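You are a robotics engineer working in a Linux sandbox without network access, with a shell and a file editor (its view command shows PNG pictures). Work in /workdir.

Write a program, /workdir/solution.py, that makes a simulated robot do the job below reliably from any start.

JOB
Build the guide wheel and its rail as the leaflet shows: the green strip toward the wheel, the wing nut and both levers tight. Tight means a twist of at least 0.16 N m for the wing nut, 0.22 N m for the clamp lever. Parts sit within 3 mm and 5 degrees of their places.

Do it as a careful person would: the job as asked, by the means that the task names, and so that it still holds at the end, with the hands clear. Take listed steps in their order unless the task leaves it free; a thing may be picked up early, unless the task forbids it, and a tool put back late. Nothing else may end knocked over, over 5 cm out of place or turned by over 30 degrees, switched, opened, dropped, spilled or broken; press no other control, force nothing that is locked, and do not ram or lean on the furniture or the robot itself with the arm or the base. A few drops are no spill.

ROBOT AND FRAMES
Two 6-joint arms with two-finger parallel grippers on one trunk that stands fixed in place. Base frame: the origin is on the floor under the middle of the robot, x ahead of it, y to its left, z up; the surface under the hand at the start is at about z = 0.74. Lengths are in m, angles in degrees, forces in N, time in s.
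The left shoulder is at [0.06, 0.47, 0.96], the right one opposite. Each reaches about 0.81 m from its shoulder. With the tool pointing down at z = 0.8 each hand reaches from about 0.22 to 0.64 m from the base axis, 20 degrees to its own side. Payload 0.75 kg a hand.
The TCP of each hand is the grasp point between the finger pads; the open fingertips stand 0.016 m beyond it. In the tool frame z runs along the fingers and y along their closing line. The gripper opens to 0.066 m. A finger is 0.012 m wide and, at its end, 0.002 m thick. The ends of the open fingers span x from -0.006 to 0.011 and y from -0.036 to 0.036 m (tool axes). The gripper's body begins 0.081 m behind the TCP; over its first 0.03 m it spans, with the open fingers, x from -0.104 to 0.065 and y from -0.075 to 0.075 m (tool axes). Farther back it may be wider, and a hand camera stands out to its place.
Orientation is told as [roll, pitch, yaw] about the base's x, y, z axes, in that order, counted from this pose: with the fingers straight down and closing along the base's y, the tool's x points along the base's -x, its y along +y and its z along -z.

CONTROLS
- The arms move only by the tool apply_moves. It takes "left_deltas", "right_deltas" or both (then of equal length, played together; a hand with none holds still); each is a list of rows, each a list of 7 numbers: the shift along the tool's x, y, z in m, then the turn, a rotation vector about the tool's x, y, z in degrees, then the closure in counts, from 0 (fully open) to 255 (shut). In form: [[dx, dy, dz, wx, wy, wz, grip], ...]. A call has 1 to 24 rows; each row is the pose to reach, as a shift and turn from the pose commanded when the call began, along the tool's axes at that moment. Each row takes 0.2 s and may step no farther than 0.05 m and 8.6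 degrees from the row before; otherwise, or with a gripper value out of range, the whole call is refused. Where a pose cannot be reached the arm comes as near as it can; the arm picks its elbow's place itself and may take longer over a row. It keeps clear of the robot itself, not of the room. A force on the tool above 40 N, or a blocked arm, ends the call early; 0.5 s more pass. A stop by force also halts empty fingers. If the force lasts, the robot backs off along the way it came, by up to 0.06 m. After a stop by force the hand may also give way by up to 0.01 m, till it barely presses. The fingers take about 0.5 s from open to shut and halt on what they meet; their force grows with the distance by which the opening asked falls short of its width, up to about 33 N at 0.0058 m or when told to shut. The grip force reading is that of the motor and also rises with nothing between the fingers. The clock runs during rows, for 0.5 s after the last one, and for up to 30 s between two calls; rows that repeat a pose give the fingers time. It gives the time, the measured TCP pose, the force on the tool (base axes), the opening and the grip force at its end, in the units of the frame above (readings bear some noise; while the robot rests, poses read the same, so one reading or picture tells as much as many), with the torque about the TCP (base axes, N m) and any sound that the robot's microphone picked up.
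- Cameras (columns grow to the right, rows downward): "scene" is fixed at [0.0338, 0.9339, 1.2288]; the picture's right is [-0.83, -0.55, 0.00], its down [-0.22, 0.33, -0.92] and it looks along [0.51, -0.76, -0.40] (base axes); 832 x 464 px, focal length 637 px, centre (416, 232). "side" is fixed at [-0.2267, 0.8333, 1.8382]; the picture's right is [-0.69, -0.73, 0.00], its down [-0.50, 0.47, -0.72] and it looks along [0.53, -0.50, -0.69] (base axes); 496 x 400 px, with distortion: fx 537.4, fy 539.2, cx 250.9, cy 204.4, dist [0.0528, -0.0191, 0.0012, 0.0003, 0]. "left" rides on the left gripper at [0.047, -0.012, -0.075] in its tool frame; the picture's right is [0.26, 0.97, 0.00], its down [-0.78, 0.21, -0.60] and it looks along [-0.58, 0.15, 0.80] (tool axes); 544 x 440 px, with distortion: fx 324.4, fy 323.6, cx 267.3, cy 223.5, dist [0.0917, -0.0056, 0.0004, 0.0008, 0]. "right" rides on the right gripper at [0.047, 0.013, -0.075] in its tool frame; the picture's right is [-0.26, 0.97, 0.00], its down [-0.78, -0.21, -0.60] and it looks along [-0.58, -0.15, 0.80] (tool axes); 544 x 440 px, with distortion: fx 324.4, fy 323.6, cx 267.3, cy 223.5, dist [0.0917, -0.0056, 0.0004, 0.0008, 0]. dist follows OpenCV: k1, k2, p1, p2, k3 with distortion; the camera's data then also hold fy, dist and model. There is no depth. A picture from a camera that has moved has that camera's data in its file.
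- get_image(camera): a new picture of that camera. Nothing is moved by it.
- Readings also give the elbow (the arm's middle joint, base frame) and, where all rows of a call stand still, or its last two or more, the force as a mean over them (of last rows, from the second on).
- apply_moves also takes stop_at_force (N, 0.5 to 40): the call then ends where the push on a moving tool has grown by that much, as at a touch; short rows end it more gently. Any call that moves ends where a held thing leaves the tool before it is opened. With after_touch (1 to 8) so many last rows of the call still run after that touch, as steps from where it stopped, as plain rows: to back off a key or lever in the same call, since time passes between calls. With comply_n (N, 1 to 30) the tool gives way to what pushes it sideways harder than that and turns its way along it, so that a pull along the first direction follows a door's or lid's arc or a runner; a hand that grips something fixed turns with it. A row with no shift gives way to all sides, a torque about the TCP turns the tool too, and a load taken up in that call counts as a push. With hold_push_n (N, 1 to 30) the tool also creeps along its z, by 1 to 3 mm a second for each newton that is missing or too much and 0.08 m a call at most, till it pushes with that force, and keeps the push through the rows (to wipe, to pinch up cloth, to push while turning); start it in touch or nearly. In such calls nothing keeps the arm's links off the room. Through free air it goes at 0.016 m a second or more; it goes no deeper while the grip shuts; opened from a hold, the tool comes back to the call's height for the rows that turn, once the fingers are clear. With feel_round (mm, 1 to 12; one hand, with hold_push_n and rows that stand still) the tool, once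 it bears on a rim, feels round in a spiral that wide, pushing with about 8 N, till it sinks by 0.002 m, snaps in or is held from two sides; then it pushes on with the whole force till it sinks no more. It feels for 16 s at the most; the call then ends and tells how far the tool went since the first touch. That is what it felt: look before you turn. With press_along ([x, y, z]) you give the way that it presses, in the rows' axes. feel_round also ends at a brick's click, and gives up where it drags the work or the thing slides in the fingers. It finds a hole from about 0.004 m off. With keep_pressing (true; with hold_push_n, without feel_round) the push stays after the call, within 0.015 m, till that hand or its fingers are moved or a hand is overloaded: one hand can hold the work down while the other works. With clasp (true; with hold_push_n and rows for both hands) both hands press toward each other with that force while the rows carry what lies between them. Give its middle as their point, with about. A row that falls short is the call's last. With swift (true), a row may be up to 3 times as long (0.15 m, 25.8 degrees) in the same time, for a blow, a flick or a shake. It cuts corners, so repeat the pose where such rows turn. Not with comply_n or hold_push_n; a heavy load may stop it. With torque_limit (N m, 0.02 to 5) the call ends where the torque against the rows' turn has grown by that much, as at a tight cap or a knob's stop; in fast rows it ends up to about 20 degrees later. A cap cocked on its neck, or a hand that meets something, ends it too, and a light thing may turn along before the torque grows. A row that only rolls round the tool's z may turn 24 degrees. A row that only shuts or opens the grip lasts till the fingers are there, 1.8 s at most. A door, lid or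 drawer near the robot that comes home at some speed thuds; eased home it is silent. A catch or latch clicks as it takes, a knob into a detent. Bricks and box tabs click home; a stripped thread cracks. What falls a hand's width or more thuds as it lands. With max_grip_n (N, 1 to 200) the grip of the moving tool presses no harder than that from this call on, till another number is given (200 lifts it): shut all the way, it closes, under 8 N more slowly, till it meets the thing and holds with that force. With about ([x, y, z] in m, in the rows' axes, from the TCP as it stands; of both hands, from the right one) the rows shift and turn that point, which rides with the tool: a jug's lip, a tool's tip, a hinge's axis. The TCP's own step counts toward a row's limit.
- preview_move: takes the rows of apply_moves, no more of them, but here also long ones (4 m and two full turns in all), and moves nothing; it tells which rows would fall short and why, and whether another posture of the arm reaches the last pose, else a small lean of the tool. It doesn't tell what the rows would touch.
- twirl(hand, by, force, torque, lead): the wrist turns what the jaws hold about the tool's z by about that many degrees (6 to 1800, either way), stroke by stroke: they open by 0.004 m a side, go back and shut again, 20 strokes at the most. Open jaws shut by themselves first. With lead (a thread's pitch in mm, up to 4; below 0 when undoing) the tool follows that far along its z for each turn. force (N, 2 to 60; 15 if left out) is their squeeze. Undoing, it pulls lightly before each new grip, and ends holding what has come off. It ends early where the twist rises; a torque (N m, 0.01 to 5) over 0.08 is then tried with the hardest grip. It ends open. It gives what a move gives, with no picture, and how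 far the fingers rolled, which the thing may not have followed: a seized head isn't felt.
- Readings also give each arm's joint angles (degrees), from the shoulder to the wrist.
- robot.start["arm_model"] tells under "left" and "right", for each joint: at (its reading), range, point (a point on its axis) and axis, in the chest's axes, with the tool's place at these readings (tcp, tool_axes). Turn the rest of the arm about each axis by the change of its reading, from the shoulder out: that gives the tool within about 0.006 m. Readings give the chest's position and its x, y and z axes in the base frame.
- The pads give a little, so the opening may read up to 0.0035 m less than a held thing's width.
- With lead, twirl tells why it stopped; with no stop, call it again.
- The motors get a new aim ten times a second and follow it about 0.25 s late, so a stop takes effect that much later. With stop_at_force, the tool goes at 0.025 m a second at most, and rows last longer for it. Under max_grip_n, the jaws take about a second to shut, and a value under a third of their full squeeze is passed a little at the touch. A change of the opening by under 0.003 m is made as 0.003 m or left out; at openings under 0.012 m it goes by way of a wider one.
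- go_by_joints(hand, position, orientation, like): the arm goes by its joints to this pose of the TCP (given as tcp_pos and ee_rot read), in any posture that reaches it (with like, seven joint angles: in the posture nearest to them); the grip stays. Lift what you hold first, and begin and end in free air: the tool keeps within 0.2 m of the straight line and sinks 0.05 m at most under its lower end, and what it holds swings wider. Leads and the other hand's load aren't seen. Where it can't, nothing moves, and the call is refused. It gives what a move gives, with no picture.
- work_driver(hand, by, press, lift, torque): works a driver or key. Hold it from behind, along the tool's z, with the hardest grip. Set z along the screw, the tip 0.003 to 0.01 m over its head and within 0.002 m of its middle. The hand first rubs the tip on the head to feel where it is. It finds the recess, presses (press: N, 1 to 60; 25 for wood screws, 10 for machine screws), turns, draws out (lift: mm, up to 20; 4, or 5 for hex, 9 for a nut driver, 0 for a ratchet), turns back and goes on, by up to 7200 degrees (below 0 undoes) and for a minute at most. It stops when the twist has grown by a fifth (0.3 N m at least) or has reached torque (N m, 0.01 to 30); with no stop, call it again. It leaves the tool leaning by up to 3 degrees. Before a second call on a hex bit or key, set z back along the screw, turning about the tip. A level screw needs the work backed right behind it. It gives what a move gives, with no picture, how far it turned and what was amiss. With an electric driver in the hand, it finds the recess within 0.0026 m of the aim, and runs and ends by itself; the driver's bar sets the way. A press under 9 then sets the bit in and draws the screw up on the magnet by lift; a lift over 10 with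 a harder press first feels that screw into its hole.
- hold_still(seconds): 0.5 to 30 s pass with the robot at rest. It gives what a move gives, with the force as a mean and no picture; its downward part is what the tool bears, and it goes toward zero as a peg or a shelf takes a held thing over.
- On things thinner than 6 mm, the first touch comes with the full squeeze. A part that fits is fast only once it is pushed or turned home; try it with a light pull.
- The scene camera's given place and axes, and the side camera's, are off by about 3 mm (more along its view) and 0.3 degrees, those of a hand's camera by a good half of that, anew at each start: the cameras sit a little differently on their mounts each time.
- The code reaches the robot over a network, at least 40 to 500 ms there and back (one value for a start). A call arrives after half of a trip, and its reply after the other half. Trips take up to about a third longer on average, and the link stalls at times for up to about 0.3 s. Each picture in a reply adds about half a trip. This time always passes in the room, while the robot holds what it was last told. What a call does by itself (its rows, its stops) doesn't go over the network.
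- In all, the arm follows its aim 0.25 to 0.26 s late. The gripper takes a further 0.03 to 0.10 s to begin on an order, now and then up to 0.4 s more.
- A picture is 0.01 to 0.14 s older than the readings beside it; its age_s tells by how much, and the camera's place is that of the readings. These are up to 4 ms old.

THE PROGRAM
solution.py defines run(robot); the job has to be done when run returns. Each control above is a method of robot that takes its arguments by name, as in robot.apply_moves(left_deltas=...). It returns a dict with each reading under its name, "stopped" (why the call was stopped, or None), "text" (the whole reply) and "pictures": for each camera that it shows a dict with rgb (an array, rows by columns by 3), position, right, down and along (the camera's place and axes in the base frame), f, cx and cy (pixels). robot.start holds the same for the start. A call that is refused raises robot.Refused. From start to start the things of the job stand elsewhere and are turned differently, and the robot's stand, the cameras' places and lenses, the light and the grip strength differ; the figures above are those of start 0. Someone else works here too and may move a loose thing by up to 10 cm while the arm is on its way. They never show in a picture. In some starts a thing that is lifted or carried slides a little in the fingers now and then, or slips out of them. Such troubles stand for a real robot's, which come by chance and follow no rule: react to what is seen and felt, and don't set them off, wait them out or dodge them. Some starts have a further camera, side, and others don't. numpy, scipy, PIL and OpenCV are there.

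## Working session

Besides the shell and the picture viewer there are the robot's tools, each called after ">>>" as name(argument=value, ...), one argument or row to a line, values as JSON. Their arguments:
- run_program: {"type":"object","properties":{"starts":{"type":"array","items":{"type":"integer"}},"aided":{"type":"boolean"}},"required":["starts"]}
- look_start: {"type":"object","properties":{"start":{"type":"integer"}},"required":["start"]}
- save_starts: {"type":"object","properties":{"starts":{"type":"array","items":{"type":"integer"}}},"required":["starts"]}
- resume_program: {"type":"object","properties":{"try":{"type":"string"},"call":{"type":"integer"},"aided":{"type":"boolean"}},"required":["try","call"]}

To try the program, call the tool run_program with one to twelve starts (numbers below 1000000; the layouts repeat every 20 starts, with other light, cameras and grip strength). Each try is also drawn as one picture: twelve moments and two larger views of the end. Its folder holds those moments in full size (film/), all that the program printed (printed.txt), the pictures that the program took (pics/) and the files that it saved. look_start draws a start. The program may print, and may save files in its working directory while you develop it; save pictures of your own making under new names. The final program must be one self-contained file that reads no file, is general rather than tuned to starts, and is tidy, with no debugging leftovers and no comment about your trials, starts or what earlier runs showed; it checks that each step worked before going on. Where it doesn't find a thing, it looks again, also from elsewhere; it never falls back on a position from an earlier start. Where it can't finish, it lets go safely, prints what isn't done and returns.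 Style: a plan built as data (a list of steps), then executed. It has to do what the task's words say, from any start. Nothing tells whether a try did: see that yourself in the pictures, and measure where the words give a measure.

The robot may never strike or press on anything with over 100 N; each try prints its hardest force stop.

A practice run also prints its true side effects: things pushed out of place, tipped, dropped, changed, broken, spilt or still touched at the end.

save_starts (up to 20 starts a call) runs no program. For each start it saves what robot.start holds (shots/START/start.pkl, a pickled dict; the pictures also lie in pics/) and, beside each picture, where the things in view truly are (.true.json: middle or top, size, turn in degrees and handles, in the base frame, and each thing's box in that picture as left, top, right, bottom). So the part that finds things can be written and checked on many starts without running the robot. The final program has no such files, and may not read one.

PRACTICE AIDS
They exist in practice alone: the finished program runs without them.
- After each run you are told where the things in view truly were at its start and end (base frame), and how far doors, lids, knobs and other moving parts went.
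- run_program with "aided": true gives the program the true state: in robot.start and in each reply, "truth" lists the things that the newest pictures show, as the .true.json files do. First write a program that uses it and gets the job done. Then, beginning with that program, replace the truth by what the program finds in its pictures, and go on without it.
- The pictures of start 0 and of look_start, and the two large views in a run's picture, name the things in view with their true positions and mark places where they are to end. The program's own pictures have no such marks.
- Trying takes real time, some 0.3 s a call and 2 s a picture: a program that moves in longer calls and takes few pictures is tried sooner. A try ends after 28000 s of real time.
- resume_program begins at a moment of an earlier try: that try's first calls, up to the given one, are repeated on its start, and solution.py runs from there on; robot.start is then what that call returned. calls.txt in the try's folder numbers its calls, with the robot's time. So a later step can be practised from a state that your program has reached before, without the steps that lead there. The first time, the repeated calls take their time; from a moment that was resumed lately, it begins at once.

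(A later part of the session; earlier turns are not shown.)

>>> run_program(
  starts=[1,2,3,4,5,7,8,9,12,15],
)

```text
start 1: the program ran to its end; ended at 354 s after 270 calls; force stops 10, the hardest at 40 N; side effects: gw tyre is still touched; picture: runs/042_start1/film.png
truly, at the start (base frame, m): bronze bush middle [0.505, -0.484, 0.747], turned 120.0 degrees; wheel disc middle [0.492, 0.289, 0.765], turned -103.0 degrees; wheel tyre middle [0.765, 0.254, 0.758], turned 116.0 degrees; wheel hub middle [0.553, 0.521, 0.759], turned 110.0 degrees; ball bearing middle [0.412, -0.514, 0.748], turned 119.0 degrees; black spacer middle [0.64, 0.201, 0.746], turned -174.0 degrees; guide rail middle [0.408, -0.152, 0.748], turned 104.0 degrees; post sleeve middle [0.543, -0.222, 0.761], turned 30.0 degrees; post sleeve middle [0.663, -0.497, 0.761], turned -7.0 degrees; wing nut middle [0.36, 0.237, 0.752], turned 108.0 degrees; clamp lever middle [0.723, -0.207, 0.752], turned 92.0 degrees; clamp lever middle [0.681, -0.385, 0.752], turned -28.0 degrees
truly, at the end (base frame, m): bronze bush middle [0.53, -0.01, 0.771], turned -122.0 degrees; wheel disc middle [0.53, -0.01, 0.803], turned 136.0 degrees; wheel tyre middle [0.786, 0.25, 0.832], turned 115.0 degrees; wheel hub middle [0.553, 0.521, 0.759], turned 110.0 degrees; ball bearing middle [0.412, -0.514, 0.748], turned 119.0 degrees; black spacer middle [0.64, 0.201, 0.746], turned -174.0 degrees; guide rail middle [0.408, -0.152, 0.748], turned 104.0 degrees; post sleeve middle [0.543, -0.222, 0.761], turned 30.0 degrees; post sleeve middle [0.663, -0.497, 0.761], turned -7.0 degrees; wing nut middle [0.36, 0.237, 0.752], turned 108.0 degrees; clamp lever middle [0.723, -0.207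, 0.752], turned 92.0 degrees; clamp lever middle [0.681, -0.385, 0.752], turned -28.0 degrees; leaflet middle [0.907, -0.054, 0.873], turned -95.0 degrees
put the tyre on the axle: stopped (left hand): the force on the tool passed its limit at 40 N (the readings are from after the stop); the commanded pose is now the measured one
put the tyre on the axle: stopped (left hand): the force on the tool passed its limit at 40 N (the readings are from after the stop); the commanded pose is now the measured one
put the tyre on the axle: stopped (left hand): the force on the tool passed its limit at 40 N (the readings are from after the stop); the commanded pose is now the measured one
put the tyre on the axle: stopped (left hand): the force on the tool passed its limit at 40 N (the readings are from after the stop); the commanded pose is now the measured one
put the tyre on the axle: stopped (left hand): the force on the tool passed its limit at 40 N (the readings are from after the stop); the commanded pose is now the measured one
enough at step 4

start 2: the program ran to its end; ended at 335 s after 253 calls; force stops 5, the hardest at 40 N; side effects: gw tyre is still touched; picture: runs/042_start2/film.png
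truly, at the start (base frame, m): bronze bush middle [0.58, -0.268, 0.747], turned -70.0 degrees; wheel disc middle [0.392, 0.325, 0.765], turned -13.0 degrees; wheel tyre middle [0.329, 0.074, 0.758], turned 161.0 degrees; wheel hub middle [0.584, 0.489, 0.759], turned 122.0 degrees; ball bearing middle [0.268, -0.089, 0.748], turned 169.0 degrees; black spacer middle [0.52, 0.264, 0.746], turned -101.0 degrees; guide rail middle [0.433, -0.172, 0.748], turned -3.0 degrees; post sleeve middle [0.318, -0.279, 0.761], turned -62.0 degrees; post sleeve middle [0.353, -0.369, 0.761], turned -85.0 degrees; wing nut middle [0.376, 0.537, 0.752], turned -133.0 degrees; clamp lever middle [0.462, -0.275, 0.752], turned 175.0 degrees; clamp lever middle [0.687, -0.32, 0.752], turned -35.0 degrees
truly, at the end (base frame, m): bronze bush middle [0.43, 0.04, 0.771], turned -71.0 degrees; wheel disc middle [0.43, 0.04, 0.803], turned 31.0 degrees; wheel tyre middle [0.296, 0.05, 0.785], turned 149.0 degrees; wheel hub middle [0.584, 0.489, 0.759], turned 122.0 degrees; ball bearing middle [0.268, -0.089, 0.748], turned 169.0 degrees; black spacer middle [0.52, 0.264, 0.746], turned -101.0 degrees; guide rail middle [0.433, -0.172, 0.748], turned -3.0 degrees; post sleeve middle [0.318, -0.279, 0.761], turned -62.0 degrees; post sleeve middle [0.353, -0.369, 0.761], turned -85.0 degrees; wing nut middle [0.376, 0.537, 0.752], turned -133.0 degrees; clamp lever middle [0.462, -0.275, 0.752], turned 175.0 degrees; clamp lever middle [0.687, -0.32, 0.752], turned -35.0 degrees
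put the tyre on the axle: stopped (right hand): the force on the tool passed its limit at 40 N (the readings are from after the stop); the commanded pose is now the measured one
put the tyre on the axle: stopped (right hand): the force on the tool passed its limit at 40 N (the readings are from after the stop); the commanded pose is now the measured one
put the tyre on the axle: stopped (right hand): the force on the tool passed its limit at 40 N (the readings are from after the stop); the commanded pose is now the measured one
put the tyre on the axle: stopped (right hand): the force on the tool passed its limit at 40 N (the readings are from after the stop); the commanded pose is now the measured one
put the tyre on the axle: stopped (right hand): the force on the tool passed its limit at 40 N (the readings are from after the stop); the commanded pose is now the measured one
enough at step 4

start 3: the program ran to its end; ended at 1884 s after 1407 calls; force stops 1, the hardest at 40 N; side effects: none; picture: runs/042_start3/film.png
truly, at the start (base frame, m): bronze bush middle [0.424, -0.431, 0.747], turned -119.0 degrees; wheel disc middle [0.386, 0.396, 0.765], turned -142.0 degrees; wheel tyre middle [0.515, 0.199, 0.758], turned -84.0 degrees; wheel hub middle [0.37, 0.136, 0.759], turned 86.0 degrees; ball bearing middle [0.609, -0.485, 0.748], turned -104.0 degrees; black spacer middle [0.723, 0.282, 0.746], turned -68.0 degrees; guide rail middle [0.397, -0.136, 0.748], turned -92.0 degrees; post sleeve middle [0.34, 0.009, 0.761], turned 96.0 degrees; post sleeve middle [0.335, -0.314, 0.761], turned -66.0 degrees; wing nut middle [0.594, 0.45, 0.752], turned 103.0 degrees; clamp lever middle [0.52, -0.259, 0.752], turned -166.0 degrees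; clamp lever middle [0.51, -0.392, 0.752], turned -60.0 degrees
truly, at the end (base frame, m): bronze bush middle [0.48, -0.06, 0.771], turned -169.0 degrees; wheel disc middle [0.48, -0.06, 0.803], turned 40.0 degrees; wheel tyre middle [0.48, -0.059, 0.799], turned -154.0 degrees; wheel hub middle [0.48, -0.059, 0.816], turned 40.0 degrees; ball bearing middle [0.48, -0.06, 0.836], turned -69.0 degrees; black spacer middle [0.48, -0.06, 0.85], turned -124.0 degrees; guide rail middle [0.581, -0.059, 0.8], turned -90.0 degrees; post sleeve middle [0.585, 0.055, 0.771], turned 96.0 degrees; post sleeve middle [0.585, -0.175, 0.771], turned -165.0 degrees; wing nut middle [0.48, -0.06, 0.869], turned 108.0 degrees; clamp lever middle [0.608, 0.055, 0.829], turned -1.0 degrees; clamp lever middle [0.564, -0.165, 0.829], turned 153.0 degrees
put the tyre on the axle: the tyre is not where it was
start the left lever: the lever has slid too far in the fingers
done

start 4: the program ran to its end; ended at 1207 s after 867 calls; force stops 5, the hardest at 40 N; side effects: gw lever0 is still touched; picture: runs/042_start4/film.png
truly, at the start (base frame, m): bronze bush middle [0.663, -0.509, 0.747], turned 120.0 degrees; wheel disc middle [0.365, 0.197, 0.765], turned 33.0 degrees; wheel tyre middle [0.558, 0.136, 0.758], turned -104.0 degrees; wheel hub middle [0.718, 0.281, 0.759], turned 83.0 degrees; ball bearing middle [0.315, -0.367, 0.748], turned 113.0 degrees; black spacer middle [0.256, 0.368, 0.746], turned 164.0 degrees; guide rail middle [0.473, -0.304, 0.748], turned 0.0 degrees; post sleeve middle [0.511, -0.523, 0.761], turned 166.0 degrees; post sleeve middle [0.363, -0.452, 0.761], turned 105.0 degrees; wing nut middle [0.316, 0.443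, 0.752], turned -51.0 degrees; clamp lever middle [0.39, -0.563, 0.752], turned -15.0 degrees; clamp lever middle [0.478, -0.378, 0.752], turned -11.0 degrees; leaflet middle [0.773, -0.167, 0.873], turned -83.0 degrees
truly, at the end (base frame, m): bronze bush middle [0.43, -0.11, 0.771], turned -179.0 degrees; wheel disc middle [0.43, -0.11, 0.803], turned 129.0 degrees; wheel tyre middle [0.431, -0.11, 0.799], turned -86.0 degrees; wheel hub middle [0.43, -0.111, 0.816], turned 44.0 degrees; ball bearing middle [0.43, -0.11, 0.836], turned -108.0 degrees; black spacer middle [0.43, -0.11, 0.85], turned -98.0 degrees; guide rail middle [0.531, -0.11, 0.8], turned -90.0 degrees; post sleeve middle [0.536, 0.005, 0.771], turned 137.0 degrees; post sleeve middle [0.536, -0.225, 0.771], turned 55.0 degrees; wing nut middle [0.43, -0.11, 0.869], turned 151.0 degrees; clamp lever middle [0.533, 0.028, 0.837], turned 95.0 degrees; clamp lever middle [0.478, -0.378, 0.753], turned -11.0 degrees; leaflet middle [0.773, -0.167, 0.873], turned -83.0 degrees
start the left lever: stopped in row 4 (right hand): the force on the tool passed its limit at 40 N (the readings are from after the stop); the commanded pose is now the measured one
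start the left lever: stopped in row 4 (right hand): the force on the tool passed its limit at 40 N (the readings are from after the stop); the commanded pose is now the measured one
start the left lever: stopped in row 4 (right hand): the force on the tool passed its limit at 40 N (the readings are from after the stop); the commanded pose is now the measured one
start the left lever: stopped in row 4 (right hand): the force on the tool passed its limit at 40 N (the readings are from after the stop); the commanded pose is now the measured one
start the left lever: stopped in row 4 (right hand): the force on the tool passed its limit at 40 N (the readings are from after the stop); the commanded pose is now the measured one
enough at step 14

start 5: the program ran to its end; ended at 1310 s after 1039 calls; force stops 0; side effects: gw lever1 is still touched; picture: runs/042_start5/film.png
truly, at the start (base frame, m): bronze bush middle [0.519, -0.39, 0.747], turned -105.0 degrees; wheel disc middle [0.414, 0.239, 0.765], turned -85.0 degrees; wheel tyre middle [0.642, 0.237, 0.758], turned -97.0 degrees; wheel hub middle [0.671, 0.408, 0.759], turned -42.0 degrees; ball bearing middle [0.504, -0.472, 0.748], turned 16.0 degrees; black spacer middle [0.559, 0.399, 0.746], turned -85.0 degrees; guide rail middle [0.5, -0.218, 0.748], turned -169.0 degrees; post sleeve middle [0.699, -0.131, 0.761], turned -153.0 degrees; post sleeve middle [0.441, -0.304, 0.761], turned 91.0 degrees; wing nut middle [0.52, 0.522, 0.752], turned 171.0 degrees; clamp lever middle [0.726, -0.434, 0.752], turned -112.0 degrees; clamp lever middle [0.396, -0.47, 0.752], turned -66.0 degrees
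truly, at the end (base frame, m): bronze bush middle [0.48, -0.01, 0.771], turned -145.0 degrees; wheel disc middle [0.48, -0.01, 0.803], turned 175.0 degrees; wheel tyre middle [0.48, -0.011, 0.799], turned -138.0 degrees; wheel hub middle [0.48, -0.011, 0.816], turned -92.0 degrees; ball bearing middle [0.48, -0.01, 0.836], turned 26.0 degrees; black spacer middle [0.48, -0.01, 0.85], turned -103.0 degrees; guide rail middle [0.581, -0.01, 0.8], turned -90.0 degrees; post sleeve middle [0.585, -0.125, 0.771], turned -94.0 degrees; post sleeve middle [0.585, 0.105, 0.771], turned 105.0 degrees; wing nut middle [0.48, -0.01, 0.869], turned 168.0 degrees; clamp lever middle [0.726, -0.434, 0.752], turned -112.0 degrees; clamp lever middle [0.535, -0.439, 0.752], turned 8.0 degrees
put a sleeve on the right stud: the fingers do not get round the sleeve
put the rail on the studs: go_by_joints was refused: it found no way there; nothing moved
start the left lever: the lever is not seen well in the fingers
start the left lever: the lever is not where it was
start the left lever: the fingers do not hold the lever as they should
enough at step 14

start 7: the program ran to its end; ended at 1138 s after 839 calls; force stops 0; side effects: none; picture: runs/042_start7/film.png
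truly, at the start (base frame, m): bronze bush middle [0.381, -0.218, 0.747], turned 5.0 degrees; wheel disc middle [0.315, 0.326, 0.765], turned -169.0 degrees; wheel tyre middle [0.606, 0.286, 0.758], turned 139.0 degrees; wheel hub middle [0.659, 0.468, 0.759], turned -6.0 degrees; ball bearing middle [0.498, -0.258, 0.748], turned 42.0 degrees; black spacer middle [0.343, 0.153, 0.746], turned -105.0 degrees; guide rail middle [0.482, -0.163, 0.748], turned 2.0 degrees; post sleeve middle [0.601, 0.119, 0.761], turned 140.0 degrees; post sleeve middle [0.292, -0.126, 0.761], turned 33.0 degrees; wing nut middle [0.549, 0.484, 0.752], turned -52.0 degrees; clamp lever middle [0.422, -0.451, 0.752], turned 96.0 degrees; clamp lever middle [0.578, -0.471, 0.752], turned 128.0 degrees
truly, at the end (base frame, m): bronze bush middle [0.43, 0.04, 0.771], turned 115.0 degrees; wheel disc middle [0.43, 0.04, 0.803], turned -96.0 degrees; wheel tyre middle [0.429, 0.039, 0.799], turned 120.0 degrees; wheel hub middle [0.62, 0.189, 0.759], turned -31.0 degrees; ball bearing middle [0.43, 0.04, 0.836], turned 102.0 degrees; black spacer middle [0.43, 0.04, 0.85], turned -57.0 degrees; guide rail middle [0.506, -0.141, 0.748], turned -5.0 degrees; post sleeve middle [0.534, -0.075, 0.771], turned -5.0 degrees; post sleeve middle [0.535, 0.155, 0.771], turned 110.0 degrees; wing nut middle [0.43, 0.04, 0.869], turned -51.0 degrees; clamp lever middle [0.422, -0.451, 0.752], turned 96.0 degrees; clamp lever middle [0.578, -0.471, 0.752], turned 128.0 degrees; leaflet middle [0.8, 0.066, 0.873], turned -90.0 degrees
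put the hub on the axle: stopped (left hand): the held thing left the tool; the commanded pose is now the measured one
put the bearing on the axle: the bearing is not where it was
tighten the wing nut: stopped in row 3 (left hand): the held thing left the tool; the commanded pose is now the measured one
put a sleeve on the right stud: something has been moved
put the rail on the studs: stopped (right hand): the held thing left the tool; the commanded pose is now the measured one
enough at step 13

start 8: the program ran to its end; ended at 352 s after 283 calls; force stops 10, the hardest at 40 N; side effects: gw disc is still touched; picture: runs/042_start8/film.png
truly, at the start (base frame, m): bronze bush middle [0.371, -0.316, 0.747], turned 131.0 degrees; wheel disc middle [0.514, 0.172, 0.765], turned -91.0 degrees; wheel tyre middle [0.701, 0.26, 0.758], turned 41.0 degrees; wheel hub middle [0.532, 0.4, 0.759], turned -24.0 degrees; ball bearing middle [0.367, -0.404, 0.748], turned 31.0 degrees; black spacer middle [0.41, 0.005, 0.746], turned -166.0 degrees; guide rail middle [0.565, -0.344, 0.748], turned -6.0 degrees; post sleeve middle [0.406, -0.542, 0.761], turned -64.0 degrees; post sleeve middle [0.621, -0.437, 0.761], turned -30.0 degrees; wing nut middle [0.416, 0.311, 0.752], turned 1.0 degrees; clamp lever middle [0.691, -0.261, 0.752], turned 113.0 degrees; clamp lever middle [0.598, -0.573, 0.752], turned 94.0 degrees
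truly, at the end (base frame, m): bronze bush middle [0.53, -0.11, 0.771], turned -108.0 degrees; wheel disc middle [0.517, 0.069, 0.849], turned -121.0 degrees; wheel tyre middle [0.701, 0.26, 0.758], turned 41.0 degrees; wheel hub middle [0.532, 0.4, 0.759], turned -24.0 degrees; ball bearing middle [0.367, -0.404, 0.748], turned 31.0 degrees; black spacer middle [0.41, 0.005, 0.746], turned -166.0 degrees; guide rail middle [0.565, -0.344, 0.748], turned -6.0 degrees; post sleeve middle [0.406, -0.542, 0.761], turned -64.0 degrees; post sleeve middle [0.621, -0.437, 0.761], turned -30.0 degrees; wing nut middle [0.416, 0.311, 0.752], turned 1.0 degrees; clamp lever middle [0.691, -0.261, 0.752], turned 113.0 degrees; clamp lever middle [0.598, -0.573, 0.752], turned 94.0 degrees; leaflet middle [0.884, -0.054, 0.873], turned -96.0 degrees
put the disc on the axle: stopped (left hand): the force on the tool passed its limit at 40 N (the readings are from after the stop); the commanded pose is now the measured one
put the disc on the axle: stopped (left hand): the force on the tool passed its limit at 40 N (the readings are from after the stop); the commanded pose is now the measured one
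put the disc on the axle: stopped (left hand): the force on the tool passed its limit at 40 N (the readings are from after the stop); the commanded pose is now the measured one
put the disc on the axle: stopped (left hand): the force on the tool passed its limit at 40 N (the readings are from after the stop); the commanded pose is now the measured one
put the disc on the axle: stopped (left hand): the force on the tool passed its limit at 40 N (the readings are from after the stop); the commanded pose is now the measured one
enough at step 3

start 9: the program ran to its end; ended at 1377 s after 1007 calls; force stops 0; side effects: gw lever0 is still touched; picture: runs/042_start9/film.png
truly, at the start (base frame, m): bronze bush middle [0.386, -0.363, 0.747], turned -75.0 degrees; wheel disc middle [0.334, 0.302, 0.765], turned 146.0 degrees; wheel tyre middle [0.632, 0.203, 0.758], turned 98.0 degrees; wheel hub middle [0.558, 0.407, 0.759], turned 177.0 degrees; ball bearing middle [0.57, -0.487, 0.748], turned 46.0 degrees; black spacer middle [0.375, 0.466, 0.746], turned -76.0 degrees; guide rail middle [0.452, -0.2, 0.748], turned -9.0 degrees; post sleeve middle [0.642, -0.155, 0.761], turned -46.0 degrees; post sleeve middle [0.35, -0.292, 0.761], turned -67.0 degrees; wing nut middle [0.306, 0.449, 0.752], turned 0.0 degrees; clamp lever middle [0.312, -0.098, 0.752], turned 34.0 degrees; clamp lever middle [0.371, -0.473, 0.752], turned -44.0 degrees
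truly, at the end (base frame, m): bronze bush middle [0.43, -0.01, 0.771], turned 55.0 degrees; wheel disc middle [0.43, -0.01, 0.803], turned 36.0 degrees; wheel tyre middle [0.43, -0.011, 0.799], turned 62.0 degrees; wheel hub middle [0.43, -0.011, 0.816], turned 136.0 degrees; ball bearing middle [0.43, -0.01, 0.836], turned 96.0 degrees; black spacer middle [0.43, -0.01, 0.85], turned 139.0 degrees; guide rail middle [0.531, -0.011, 0.8], turned -90.0 degrees; post sleeve middle [0.535, 0.105, 0.771], turned -47.0 degrees; post sleeve middle [0.535, -0.125, 0.771], turned 10.0 degrees; wing nut middle [0.43, -0.01, 0.869], turned 106.0 degrees; clamp lever middle [0.486, -0.373, 0.752], turned 20.0 degrees; clamp lever middle [0.371, -0.473, 0.752], turned -44.0 degrees
put the bush on the axle: stopped in row 4 (right hand): the held thing left the tool; the commanded pose is now the measured one
put the bush on the axle: stopped in row 4 (right hand): the held thing left the tool; the commanded pose is now the measured one
make way for the rail: the fingers do not hold the lever as they should
make way for the rail: the lever is not seen well in the fingers
start the left lever: the fingers do not hold the lever as they should
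enough at step 14

start 12: the program ran to its end; ended at 1946 s after 1400 calls; force stops 3, the hardest at 40 N; side effects: none; picture: runs/042_start12/film.png
truly, at the start (base frame, m): bronze bush middle [0.311, -0.014, 0.747], turned -96.0 degrees; wheel disc middle [0.32, 0.31, 0.765], turned -90.0 degrees; wheel tyre middle [0.561, 0.269, 0.758], turned -114.0 degrees; wheel hub middle [0.338, 0.487, 0.759], turned 11.0 degrees; ball bearing middle [0.39, -0.378, 0.748], turned -111.0 degrees; black spacer middle [0.453, 0.369, 0.746], turned 114.0 degrees; guide rail middle [0.455, -0.156, 0.748], turned 0.0 degrees; post sleeve middle [0.616, -0.093, 0.761], turned 95.0 degrees; post sleeve middle [0.663, -0.376, 0.761], turned 21.0 degrees; wing nut middle [0.592, 0.403, 0.752], turned 110.0 degrees; clamp lever middle [0.461, -0.251, 0.752], turned 130.0 degrees; clamp lever middle [0.344, -0.264, 0.752], turned -92.0 degrees
truly, at the end (base frame, m): bronze bush middle [0.43, 0.04, 0.771], turned -74.0 degrees; wheel disc middle [0.43, 0.04, 0.803], turned -16.0 degrees; wheel tyre middle [0.431, 0.04, 0.799], turned -134.0 degrees; wheel hub middle [0.43, 0.04, 0.816], turned 57.0 degrees; ball bearing middle [0.43, 0.04, 0.836], turned -144.0 degrees; black spacer middle [0.43, 0.04, 0.85], turned 116.0 degrees; guide rail middle [0.531, 0.04, 0.8], turned -90.0 degrees; post sleeve middle [0.535, -0.075, 0.771], turned 108.0 degrees; post sleeve middle [0.535, 0.155, 0.771], turned 92.0 degrees; wing nut middle [0.43, 0.04, 0.869], turned 131.0 degrees; clamp lever middle [0.557, 0.15, 0.829], turned -13.0 degrees; clamp lever middle [0.515, -0.064, 0.829], turned 153.0 degrees
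start the left lever: stopped (left hand): the force on the tool passed its limit at 40 N (the readings are from after the stop); the commanded pose is now the measured one
start the left lever: stopped (left hand): the force on the tool passed its limit at 40 N (the readings are from after the stop); the commanded pose is now the measured one
done

start 15: the program ran to its end; ended at 1646 s after 1282 calls; force stops 1, the hardest at 40 N; side effects: none; picture: runs/042_start15/film.png
truly, at the start (base frame, m): bronze bush middle [0.373, -0.23, 0.747], turned 175.0 degrees; wheel disc middle [0.424, 0.345, 0.765], turned -90.0 degrees; wheel tyre middle [0.611, 0.269, 0.758], turned 44.0 degrees; wheel hub middle [0.537, 0.534, 0.759], turned 80.0 degrees; ball bearing middle [0.585, -0.259, 0.748], turned -52.0 degrees; black spacer middle [0.682, 0.412, 0.746], turned -147.0 degrees; guide rail middle [0.467, -0.16, 0.748], turned -6.0 degrees; post sleeve middle [0.37, 0.051, 0.761], turned 17.0 degrees; post sleeve middle [0.454, -0.42, 0.761], turned 161.0 degrees; wing nut middle [0.462, 0.203, 0.752], turned 179.0 degrees; clamp lever middle [0.629, -0.053, 0.757], turned 156.0 degrees; clamp lever middle [0.541, -0.381, 0.752], turned 70.0 degrees
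truly, at the end (base frame, m): wheel disc middle [0.48, 0.04, 0.803], turned -77.0 degrees; wheel tyre middle [0.48, 0.04, 0.799], turned 12.0 degrees; wheel hub middle [0.48, 0.04, 0.816], turned 13.0 degrees; ball bearing middle [0.48, 0.04, 0.836], turned -27.0 degrees; black spacer middle [0.48, 0.04, 0.85], turned 173.0 degrees; guide rail middle [0.581, 0.041, 0.8], turned -90.0 degrees; post sleeve middle [0.585, 0.155, 0.771], turned 16.0 degrees; post sleeve middle [0.586, -0.075, 0.771], turned 133.0 degrees; wing nut middle [0.48, 0.04, 0.869], turned -49.0 degrees; clamp lever middle [0.641, -0.056, 0.757], turned 165.0 degrees; clamp lever middle [0.608, 0.153, 0.829], turned -6.0 degrees; leaflet middle [0.841, 0.155, 0.873], turned -93.0 degrees
make way for the rail: the fingers do not get round the lever
make way for the rail: the fingers do not get round the lever
put the rail on the studs: go_by_joints was refused: it found no way there; nothing moved
start the left lever: stopped (left hand): the force on the tool passed its limit at 40 N (the readings are from after the stop); the commanded pose is now the measured one
start the right lever: there is no way to move the lever
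enough at step 16
```

```bash
cd /workdir; cat dev/lg; for s in 1 2 8; do echo == $s; grep -n -A40 "STEP $([ $s = 8 ] && echo 3 || echo 4) " runs/042_start$s/log.txt | cut -c1-230 | head -34; done
```

```text
#!/bin/bash
# compact log view: lg RUN [sed range]
sed 's/ T \[[^]]*\]//; s/  */ /g; s/\[ /[/g; s/ \]/]/g' /workdir/runs/$1/log.txt | sed -n "${2:-1,\$}p" | cut -c1-200
== 1
187:STEP 4 put the tyre on the axle cpu 62
188-PLAN tyre axle 5.6 ('left', (33, 50, 44.6, None), 18, False)
189-go travel l n240 [-17.  41. -44.   0.  81.   3.] [0.62 0.3  0.98] |F| 20 
190-   glance s49 1 0.04
191-go travel l n243 [-19.  52. -24.  45.  22. -52.] [0.72 0.3  0.83] |F| 4 
192-   see 10 s50 lying tyre 0.83/149 [ 0.  -0.1 -0.3] [0.6 0.3 0.4] sd [0.35 0.08 0.14] at [774.5 256.9 741.5] yaw -0
193-jaws       l n246 t325 tcp [724.6 300.7 831.1] err [-0.6 -0.3 -1.9] [ 0.3  0.4 -0.1] F [-0.8, -1.2, 2.6] T [0.28, 0.19, 0.16] w 0.0366 
194-come_to    l n247 t326 tcp [771.6 300.9 796. ] err [-0.2 -0.6  1.2] [ 0.1  0.  -0. ] F [-19.6, 7.3, 4.9] T [-0.07, -0.32, -0.2] w 0.0366 
195-   see 11 s51 lying tyre 0.64/128 [0.  0.2 0.3] [-0.6  0.4  0. ] sd [0.47 0.1  0.14] at [773.9 257.3 741.5] yaw 0
196-come_to    l n250 t329 tcp [771.8 301.5 789.2] err [ 0.6 -0.3  1.4] [ 0.   0.  -0.1] F [-12.8, 4.9, 4.9] T [-0.01, 0.2, 0.13] w 0.0366 
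197-settle     l n251 t330 tcp [771.1 301.8 781.5] err [-0.1 -0.   0.8] [ 0.1  0.1 -0.1] F [-11.8, 4.3, 6.4] T [0.05, 0.31, 0.24] w 0.0366 
198-jaws       l n252 t331 tcp [771.9 301.9 782.3] err [0.7 0.  1.5] [ 0.1 -0.3  0. ] F [-5.9, 2.0, 6.0] T [0.03, 0.48, 0.21] w 0.0179 
199-lift       l n253 t333 tcp [771.8 302.4 809.2] err [-0.1  0.6 -3.3] [ 0.5 -0.  -0.2] F [24.0, -8.0, -12.2] T [0.04, -0.29, -0.18] w 0.0179  part [773.7 258.3  28.1]
200-   see 12 s52 hold tyre 0.72/66 [ 0.   0.  -0.1] [-0.1 -0.1  0.3] sd [0.72 0.22 0.17] at [773.5 258.3 768.6] yaw 0
201-go travel l n256 [-17.  65. -47.  30.  29. -35.] [0.78 0.3  0.9 ] |F| 3 STOP stopped (left hand): the force on the tool passed its limit at 40 N (the readings are from
202-go travel l n257 [-17.  65. -48.  30.  28. -35.] [0.79 0.3  0.93] |F| 4 STOP stopped (left hand): the force on the tool passed its limit at 40 N (the readings are from
203-go travel l n258 [-17.  65. -48.  30.  29. -34.] [0.78 0.3  0.85] |F| 7 
204-TROUBLE n258 put the tyre on the axle stopped (left hand): the force on the tool passed its limit at 40 N (the readings are from after the stop); the commanded pose is now the measured one < go:128 travel:61 offer:223 thread:2
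205-go travel l n259 [-17.  65. -48.  30.  28. -34.] [0.78 0.3  0.9 ] |F| 2 STOP stopped (left hand): the force on the tool passed its limit at 40 N (the readings are from
206-go travel l n260 [-17.  65. -49.  30.  28. -34.] [0.79 0.29 0.94] |F| 4 STOP stopped (left hand): the force on the tool passed its limit at 40 N (the readings are from
207-go travel l n261 [-17.  65. -49.  31.  29. -34.] [0.78 0.3  0.86] |F| 12 
208-TROUBLE n261 put the tyre on the axle stopped (left hand): the force on the tool passed its limit at 40 N (the readings are from after the stop); the commanded pose is now the measured one < go:128 travel:61 lay:117 put_down:1
209-go travel l n262 [-17.  65. -49.  31.  29. -34.] [0.79 0.3  0.91] |F| 4 STOP stopped (left hand): the force on the tool passed its limit at 40 N (the readings are from
210-go travel l n263 [-17.  65. -51.  30.  29. -33.] [0.79 0.29 0.95] |F| 6 STOP stopped (left hand): the force on the tool passed its limit at 40 N (the readings are from
211-go travel l n264 [-17.  65. -51.  30.  29. -33.] [0.79 0.3  0.87] |F| 12 
212-TROUBLE n264 put the tyre on the axle stopped (left hand): the force on the tool passed its limit at 40 N (the readings are from after the stop); the commanded pose is now the measured one < go:128 travel:61 lay:117 put_down:1
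213-go travel l n265 [-17.  65. -51.  31.  29. -33.] [0.79 0.29 0.93] |F| 9 STOP stopped (left hand): the force on the tool passed its limit at 40 N (the readings are from
214-go travel l n266 [-17.  65. -52.  31.  28. -33.] [0.8  0.29 0.96] |F| 1 STOP stopped (left hand): the force on the tool passed its limit at 40 N (the readings are from
215-go travel l n267 [-17.  65. -52.  31.  29. -33.] [0.79 0.3  0.88] |F| 3 
216-TROUBLE n267 put the tyre on the axle stopped (left hand): the force on the tool passed its limit at 40 N (the readings are from after the stop); the commanded pose is now the measured one < go:128 travel:61 lay:117 put_down:1
217-go travel l n268 [-17.  65. -52.  31.  28. -32.] [0.79 0.3  0.93] |F| 3 STOP stopped (left hand): the force on the tool passed its limit at 40 N (the readings are from
218-go travel l n269 [-17.  65. -53.  31.  28. -32.] [0.8  0.3  0.97] |F| 3 STOP stopped (left hand): the force on the tool passed its limit at 40 N (the readings are from
219-go travel l n270 [-17.  65. -53.  31.  29. -32.] [0.79 0.3  0.89] |F| 12 
220-TROUBLE n270 put the tyre on the axle stopped (left hand): the force on the tool passed its limit at 40 N (the readings are from after the stop); the commanded pose is now the measured one < go:128 travel:61 lay:117 put_down:1
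== 2
170:STEP 4 put the tyre on the axle cpu 63
171-PLAN tyre axle -0.6 ('right', (30, 35, 44.6, None), 18, False)
172-go travel l n223 [ -6. -20.  33.   3.  77.  -7.] [0.3  0.46 1.  ] |F| 9 
173-go travel r n224 [ 64.  36. -42.   1.  96.   4.] [0.29 0.   1.01] |F| 19 
174-   glance s49 1 0.12
175-go travel r n227 [ 57.  34.   1.  43.  35. -68.] [0.3  0.04 0.86] |F| 16 
176-   see 10 s50 lying tyre 0.83/129 [-0.1 -0.2  0.2] [ 0.4 -2.5  0.4] sd [0.1  0.35 0.25] at [326.   73.2 741. ] yaw 0
177-jaws       r n230 t302 tcp [287.1  32.4 838.1] err [-0.7 -0.6 -2.3] [-0.1 -0.   0.1] F [8.1, 12.0, -5.7] T [-0.16, 0.08, 0.21] w 0.0361 
178-come_to    r n231 t304 tcp [282.5  64.4 792.4] err [0.3 0.  0.9] [ 0.1 -0.1 -0.3] F [-6.1, -9.5, 2.7] T [0.12, -0.11, -0.14] w 0.0361 
179-   see 11 s51 lying tyre 0.77/112 [-0.2  0.1 -0.1] [ 0.1 -0.4  0.7] sd [0.08 0.31 0.19] at [326.1  72.9 741.6] yaw 0
180-come_to    r n234 t306 tcp [282.1  64.8 785.3] err [-0.2  0.6  0.1] [ 0.1  0.1 -0.1] F [-4.9, -8.0, 4.6] T [-0.18, 0.15, 0.26] w 0.0361 
181-settle     r n235 t308 tcp [281.8  64.6 778.3] err [-0.5  0.4  0.1] [0.1 0.  0. ] F [-4.6, -6.7, 4.0] T [-0.17, 0.15, 0.21] w 0.0361 
182-jaws       r n236 t309 tcp [281.7  65.5 778.7] err [-0.6  1.3  0.4] [ 0.4 -0.   0.2] F [-1.2, -2.5, 4.7] T [-0.28, 0.05, 0.14] w 0.0185 
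183-lift       r n237 t310 tcp [278.8  62.6 796.9] err [ -2.9  -2.9 -11.1] [-1.2  1.3 -0.7] F [3.8, 6.7, -16.0] T [0.09, 0.25, -0.22] w 0.0188  part [322.1  68.6  18.7]
184-   see 12 s52 hold tyre 0.33/74 [ 5.2  5.  -0.8] [-2.7  1.  -3.3] sd [0.5  1.03 0.78] at [319.3  69.6 756.4] yaw -1 #1 of [21 24 10 16  8 14 23 10  8  8]
185-go travel r n240 [ 61.  42.  -9.  33.  36. -50.] [0.34 0.08 0.97] |F| 6 STOP stopped (right hand): the force on the tool passed its limit at 40 N (the readings are fro
186-go travel r n241 [ 61.  42.  -9.  34.  36. -50.] [0.29 0.07 0.83] |F| 6 
187-TROUBLE n241 put the tyre on the axle stopped (right hand): the force on the tool passed its limit at 40 N (the readings are from after the stop); the commanded pose is now the measured one < go:128 travel:61 offer:223 thread:
188-lift       r n242 t318 tcp [275.8  63.5 808.4] err [ -2.4  -3.6 -12.1] [-1.3  1.2 -0.8] F [1.7, 4.9, -17.1] T [0.22, 0.29, -0.11] w 0.019  part [314.8  62.3  24.8]
189-go travel r n243 [ 61.  42.  -9.  32.  38. -47.] [0.28 0.06 1.14] |F| 7 STOP stopped (right hand): the force on the tool passed its limit at 40 N (the readings are fro
190-go travel r n244 [ 61.  42.  -9.  33.  38. -47.] [0.28 0.07 0.83] |F| 5 
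191-TROUBLE n244 put the tyre on the axle stopped (right hand): the force on the tool passed its limit at 40 N (the readings are from after the stop); the commanded pose is now the measured one < go:128 travel:61 lay:117 put_down:
192-lift       r n245 t323 tcp [270.8  59.4 809.3] err [ -1.7  -2.5 -14.1] [-1.3  0.9 -0.7] F [6.8, 11.8, -18.7] T [0.23, 0.22, -0.11] w 0.0188  part [308.4  56.4  24.7]
193-go travel r n246 [ 61.  41.  -8.  32.  40. -45.] [0.27 0.06 1.14] |F| 8 STOP stopped (right hand): the force on the tool passed its limit at 40 N (the readings are fro
194-go travel r n247 [ 61.  41.  -9.  32.  40. -44.] [0.28 0.06 0.83] |F| 7 
195-TROUBLE n247 put the tyre on the axle stopped (right hand): the force on the tool passed its limit at 40 N (the readings are from after the stop); the commanded pose is now the measured one < go:128 travel:61 lay:117 put_down:
196-lift       r n248 t327 tcp [264.9  53.1 815.6] err [ -2.1  -3.7 -11.1] [-1.4  1.  -0.6] F [2.7, 3.5, -16.5] T [0.25, 0.3, -0.13] w 0.0188  part [300.9  48.   29.8]
197-go travel r n249 [ 61.  40.  -8.  31.  42. -42.] [0.27 0.05 1.14] |F| 8 STOP stopped (right hand): the force on the tool passed its limit at 40 N (the readings are fro
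198-go travel r n250 [ 61.  40.  -8.  31.  43. -41.] [0.27 0.06 0.83] |F| 4 
199-TROUBLE n250 put the tyre on the axle stopped (right hand): the force on the tool passed its limit at 40 N (the readings are from after the stop); the commanded pose is now the measured one < go:128 travel:61 lay:117 put_down:
200-lift       r n251 t332 tcp [260.4  48.9 820.1] err [-2.5 -1.9 -9.3] [-0.8  0.9 -0.5] F [0.9, 4.9, -14.1] T [0.24, 0.23, -0.14] w 0.0188  part [295.2  42.3  33.5]
201-go travel r n252 [ 61.  39.  -8.  30.  44. -39.] [0.27 0.04 1.14] |F| 7 STOP stopped (right hand): the force on the tool passed its limit at 40 N (the readings are fro
202-go travel r n253 [ 61.  39.  -8.  30.  45. -39.] [0.27 0.06 0.85] |F| 7 
203-TROUBLE n253 put the tyre on the axle stopped (right hand): the force on the tool passed its limit at 40 N (the readings are from after the stop); the commanded pose is now the measured one < go:128 travel:61 lay:117 put_down:
== 8
146:STEP 3 put the disc on the axle cpu 53
147-PLAN disc axle 6.9 ('left', (38, 55, 0, None), 32, False)
148-go travel r n193 [  5. -21.  33.   0.  79.   3.] [ 0.3  -0.45  1.  ] |F| 8 
149-go travel l n194 [-18.  11. -12.  -4.  97.  -6.] [0.43 0.34 1.06] |F| 12 
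150-go travel l n195 [-28.  35. -46.  -4. 111.  -4.] [0.48 0.23 1.04] |F| 21 
151-go travel l n196 [-30.  39. -52.  -4. 113.  -4.] [0.48 0.21 1.03] |F| 22 
152-go travel l n197 [-32.  43. -57.  -4. 115.  -4.] [0.48 0.19 1.02] |F| 23 
153-   glance s41 1 0.00
154-go travel l n200 [-38.  47. -52.   9. 108. -33.] [0.48 0.18 0.96] |F| 6 
155-go travel l n201 [-43.  50. -46.  22. 102. -62.] [0.49 0.17 0.91] |F| 5 
156-go travel l n202 [ -54.   57.  -33.   49.   88. -122.] [0.48 0.14 0.83] |F| 5 
157-   see 5 s42 lying disc 0.75/187 [-0.3  0.1 -0.2] [ 0.   0.1 -0.5] sd [0.2  0.33 0.14] at [516.6 173.5 738.4] yaw -1
158-jaws       l n205 t259 tcp [481.8 134.4 827.9] err [-1.   0.9 -3.3] [ 0.5  0.2 -0.2] F [-9.7, 12.9, 2.3] T [-0.12, -0.01, -0.09] w 0.058 
159-come_to    l n206 t261 tcp [515.4 171.9 797.4] err [0.8 0.6 1.1] [-0.1 -0.  -0. ] F [1.8, -2.4, 2.6] T [0.13, 0.15, 0.27] w 0.058 
160-   see 6 s43 lying disc 0.69/253 [-0.   0.   1.6] [-0.3 -0.4  0.1] sd [0.11 0.17 0.05] at [516.3 173.1 738.4] yaw 1
161-come_to    l n209 t264 tcp [514.6 172.  789.7] err [0.2 1.2 0.3] [ 0.2 -0.  -0.2] F [-11.0, 14.4, 4.2] T [-0.15, -0.13, -0.29] w 0.058 
162-settle     l n210 t265 tcp [515.3 171.2 782.5] err [0.8 0.4 0.1] [ 0.1 -0.2  0.1] F [-10.0, 12.1, 5.5] T [0.14, 0.11, 0.22] w 0.058 
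163-jaws       l n211 t266 tcp [515.6 170.2 781.9] err [ 1.1 -0.6 -0.4] [ 0.2 -0.3 -0. ] F [-12.7, 13.3, 6.1] T [-0.21, -0.14, -0.3] w 0.0313 
164-lift       l n212 t268 tcp [515.7 171.9 808.6] err [ 0.2  1.7 -4.5] [ 0.8  0.1 -0.1] F [6.3, -6.6, -14.2] T [-0.26, 0.0, -0.13] w 0.0313  part [517.4 174.6  25.1]
165-   see 7 s44 hold disc 0.68/193 [-0.2  0.1  0.1] [-0.4 -0.4  0.1] sd [0.11 0.17 0.07] at [517.2 174.1 766.5] yaw 1
166-go travel l n215 [-50.  54. -36.  38.  70. -93.] [0.53 0.1  0.87] |F| 11 
167-go travel l n216 [-50.  54. -37.  35.  65. -85.] [0.54 0.02 0.95] |F| 3 STOP stopped (left hand): the force on the tool passed its limit at 40 N (the readings are from
168-go travel l n217 [-49.  54. -39.  27.  59. -70.] [0.54 0.01 0.97] |F| 6 STOP stopped (left hand): the force on the tool passed its limit at 40 N (the readings are from
169-go travel l n218 [-49.  54. -39.  27.  59. -69.] [0.54 0.04 0.88] |F| 10 
170-TROUBLE n218 put the disc on the axle stopped (left hand): the force on the tool passed its limit at 40 N (the readings are from after the stop); the commanded pose is now the measured one < go:128 travel:61 offer:223 thread:2
171-go travel l n219 [-50.  54. -35.  32.  64. -82.] [0.53 0.07 0.88] |F| 20 STOP stopped (left hand): the force on the tool passed its limit at 40 N (the readings are from
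172-go travel l n220 [-50.  54. -36.  33.  64. -84.] [0.54 0.07 0.91] |F| 7 STOP stopped (left hand): the force on the tool passed its limit at 40 N (the readings are from
173-go travel l n221 [-50.  54. -36.  33.  64. -84.] [0.53 0.07 0.86] |F| 8 
174-TROUBLE n221 put the disc on the axle stopped (left hand): the force on the tool passed its limit at 40 N (the readings are from after the stop); the commanded pose is now the measured one < go:128 travel:61 lay:117 put_down:1
175-lift       l n222 t282 tcp [525.2  69.9 834.6] err [-0.1  1.  -3.9] [ 0.6  0.2 -0.3] F [8.1, -9.4, -14.9] T [-0.19, -0.05, -0.09] w 0.0313  part [512.4  67.9  53.1]
176-go travel l n223 [-50.  54. -34.  35.  66. -89.] [0.52 0.11 0.88] |F| 18 STOP stopped (left hand): the force on the tool passed its limit at 40 N (the readings are from
177-go travel l n224 [-50.  54. -36.  38.  69. -98.] [0.54 0.09 0.93] |F| 6 STOP stopped (left hand): the force on the tool passed its limit at 40 N (the readings are from
178-go travel l n225 [-50.  54. -36.  38.  69. -97.] [0.53 0.09 0.87] |F| 12 
179-TROUBLE n225 put the disc on the axle stopped (left hand): the force on the tool passed its limit at 40 N (the readings are from after the stop); the commanded pose is now the measured one < go:128 travel:61 lay:117 put_down:1
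```

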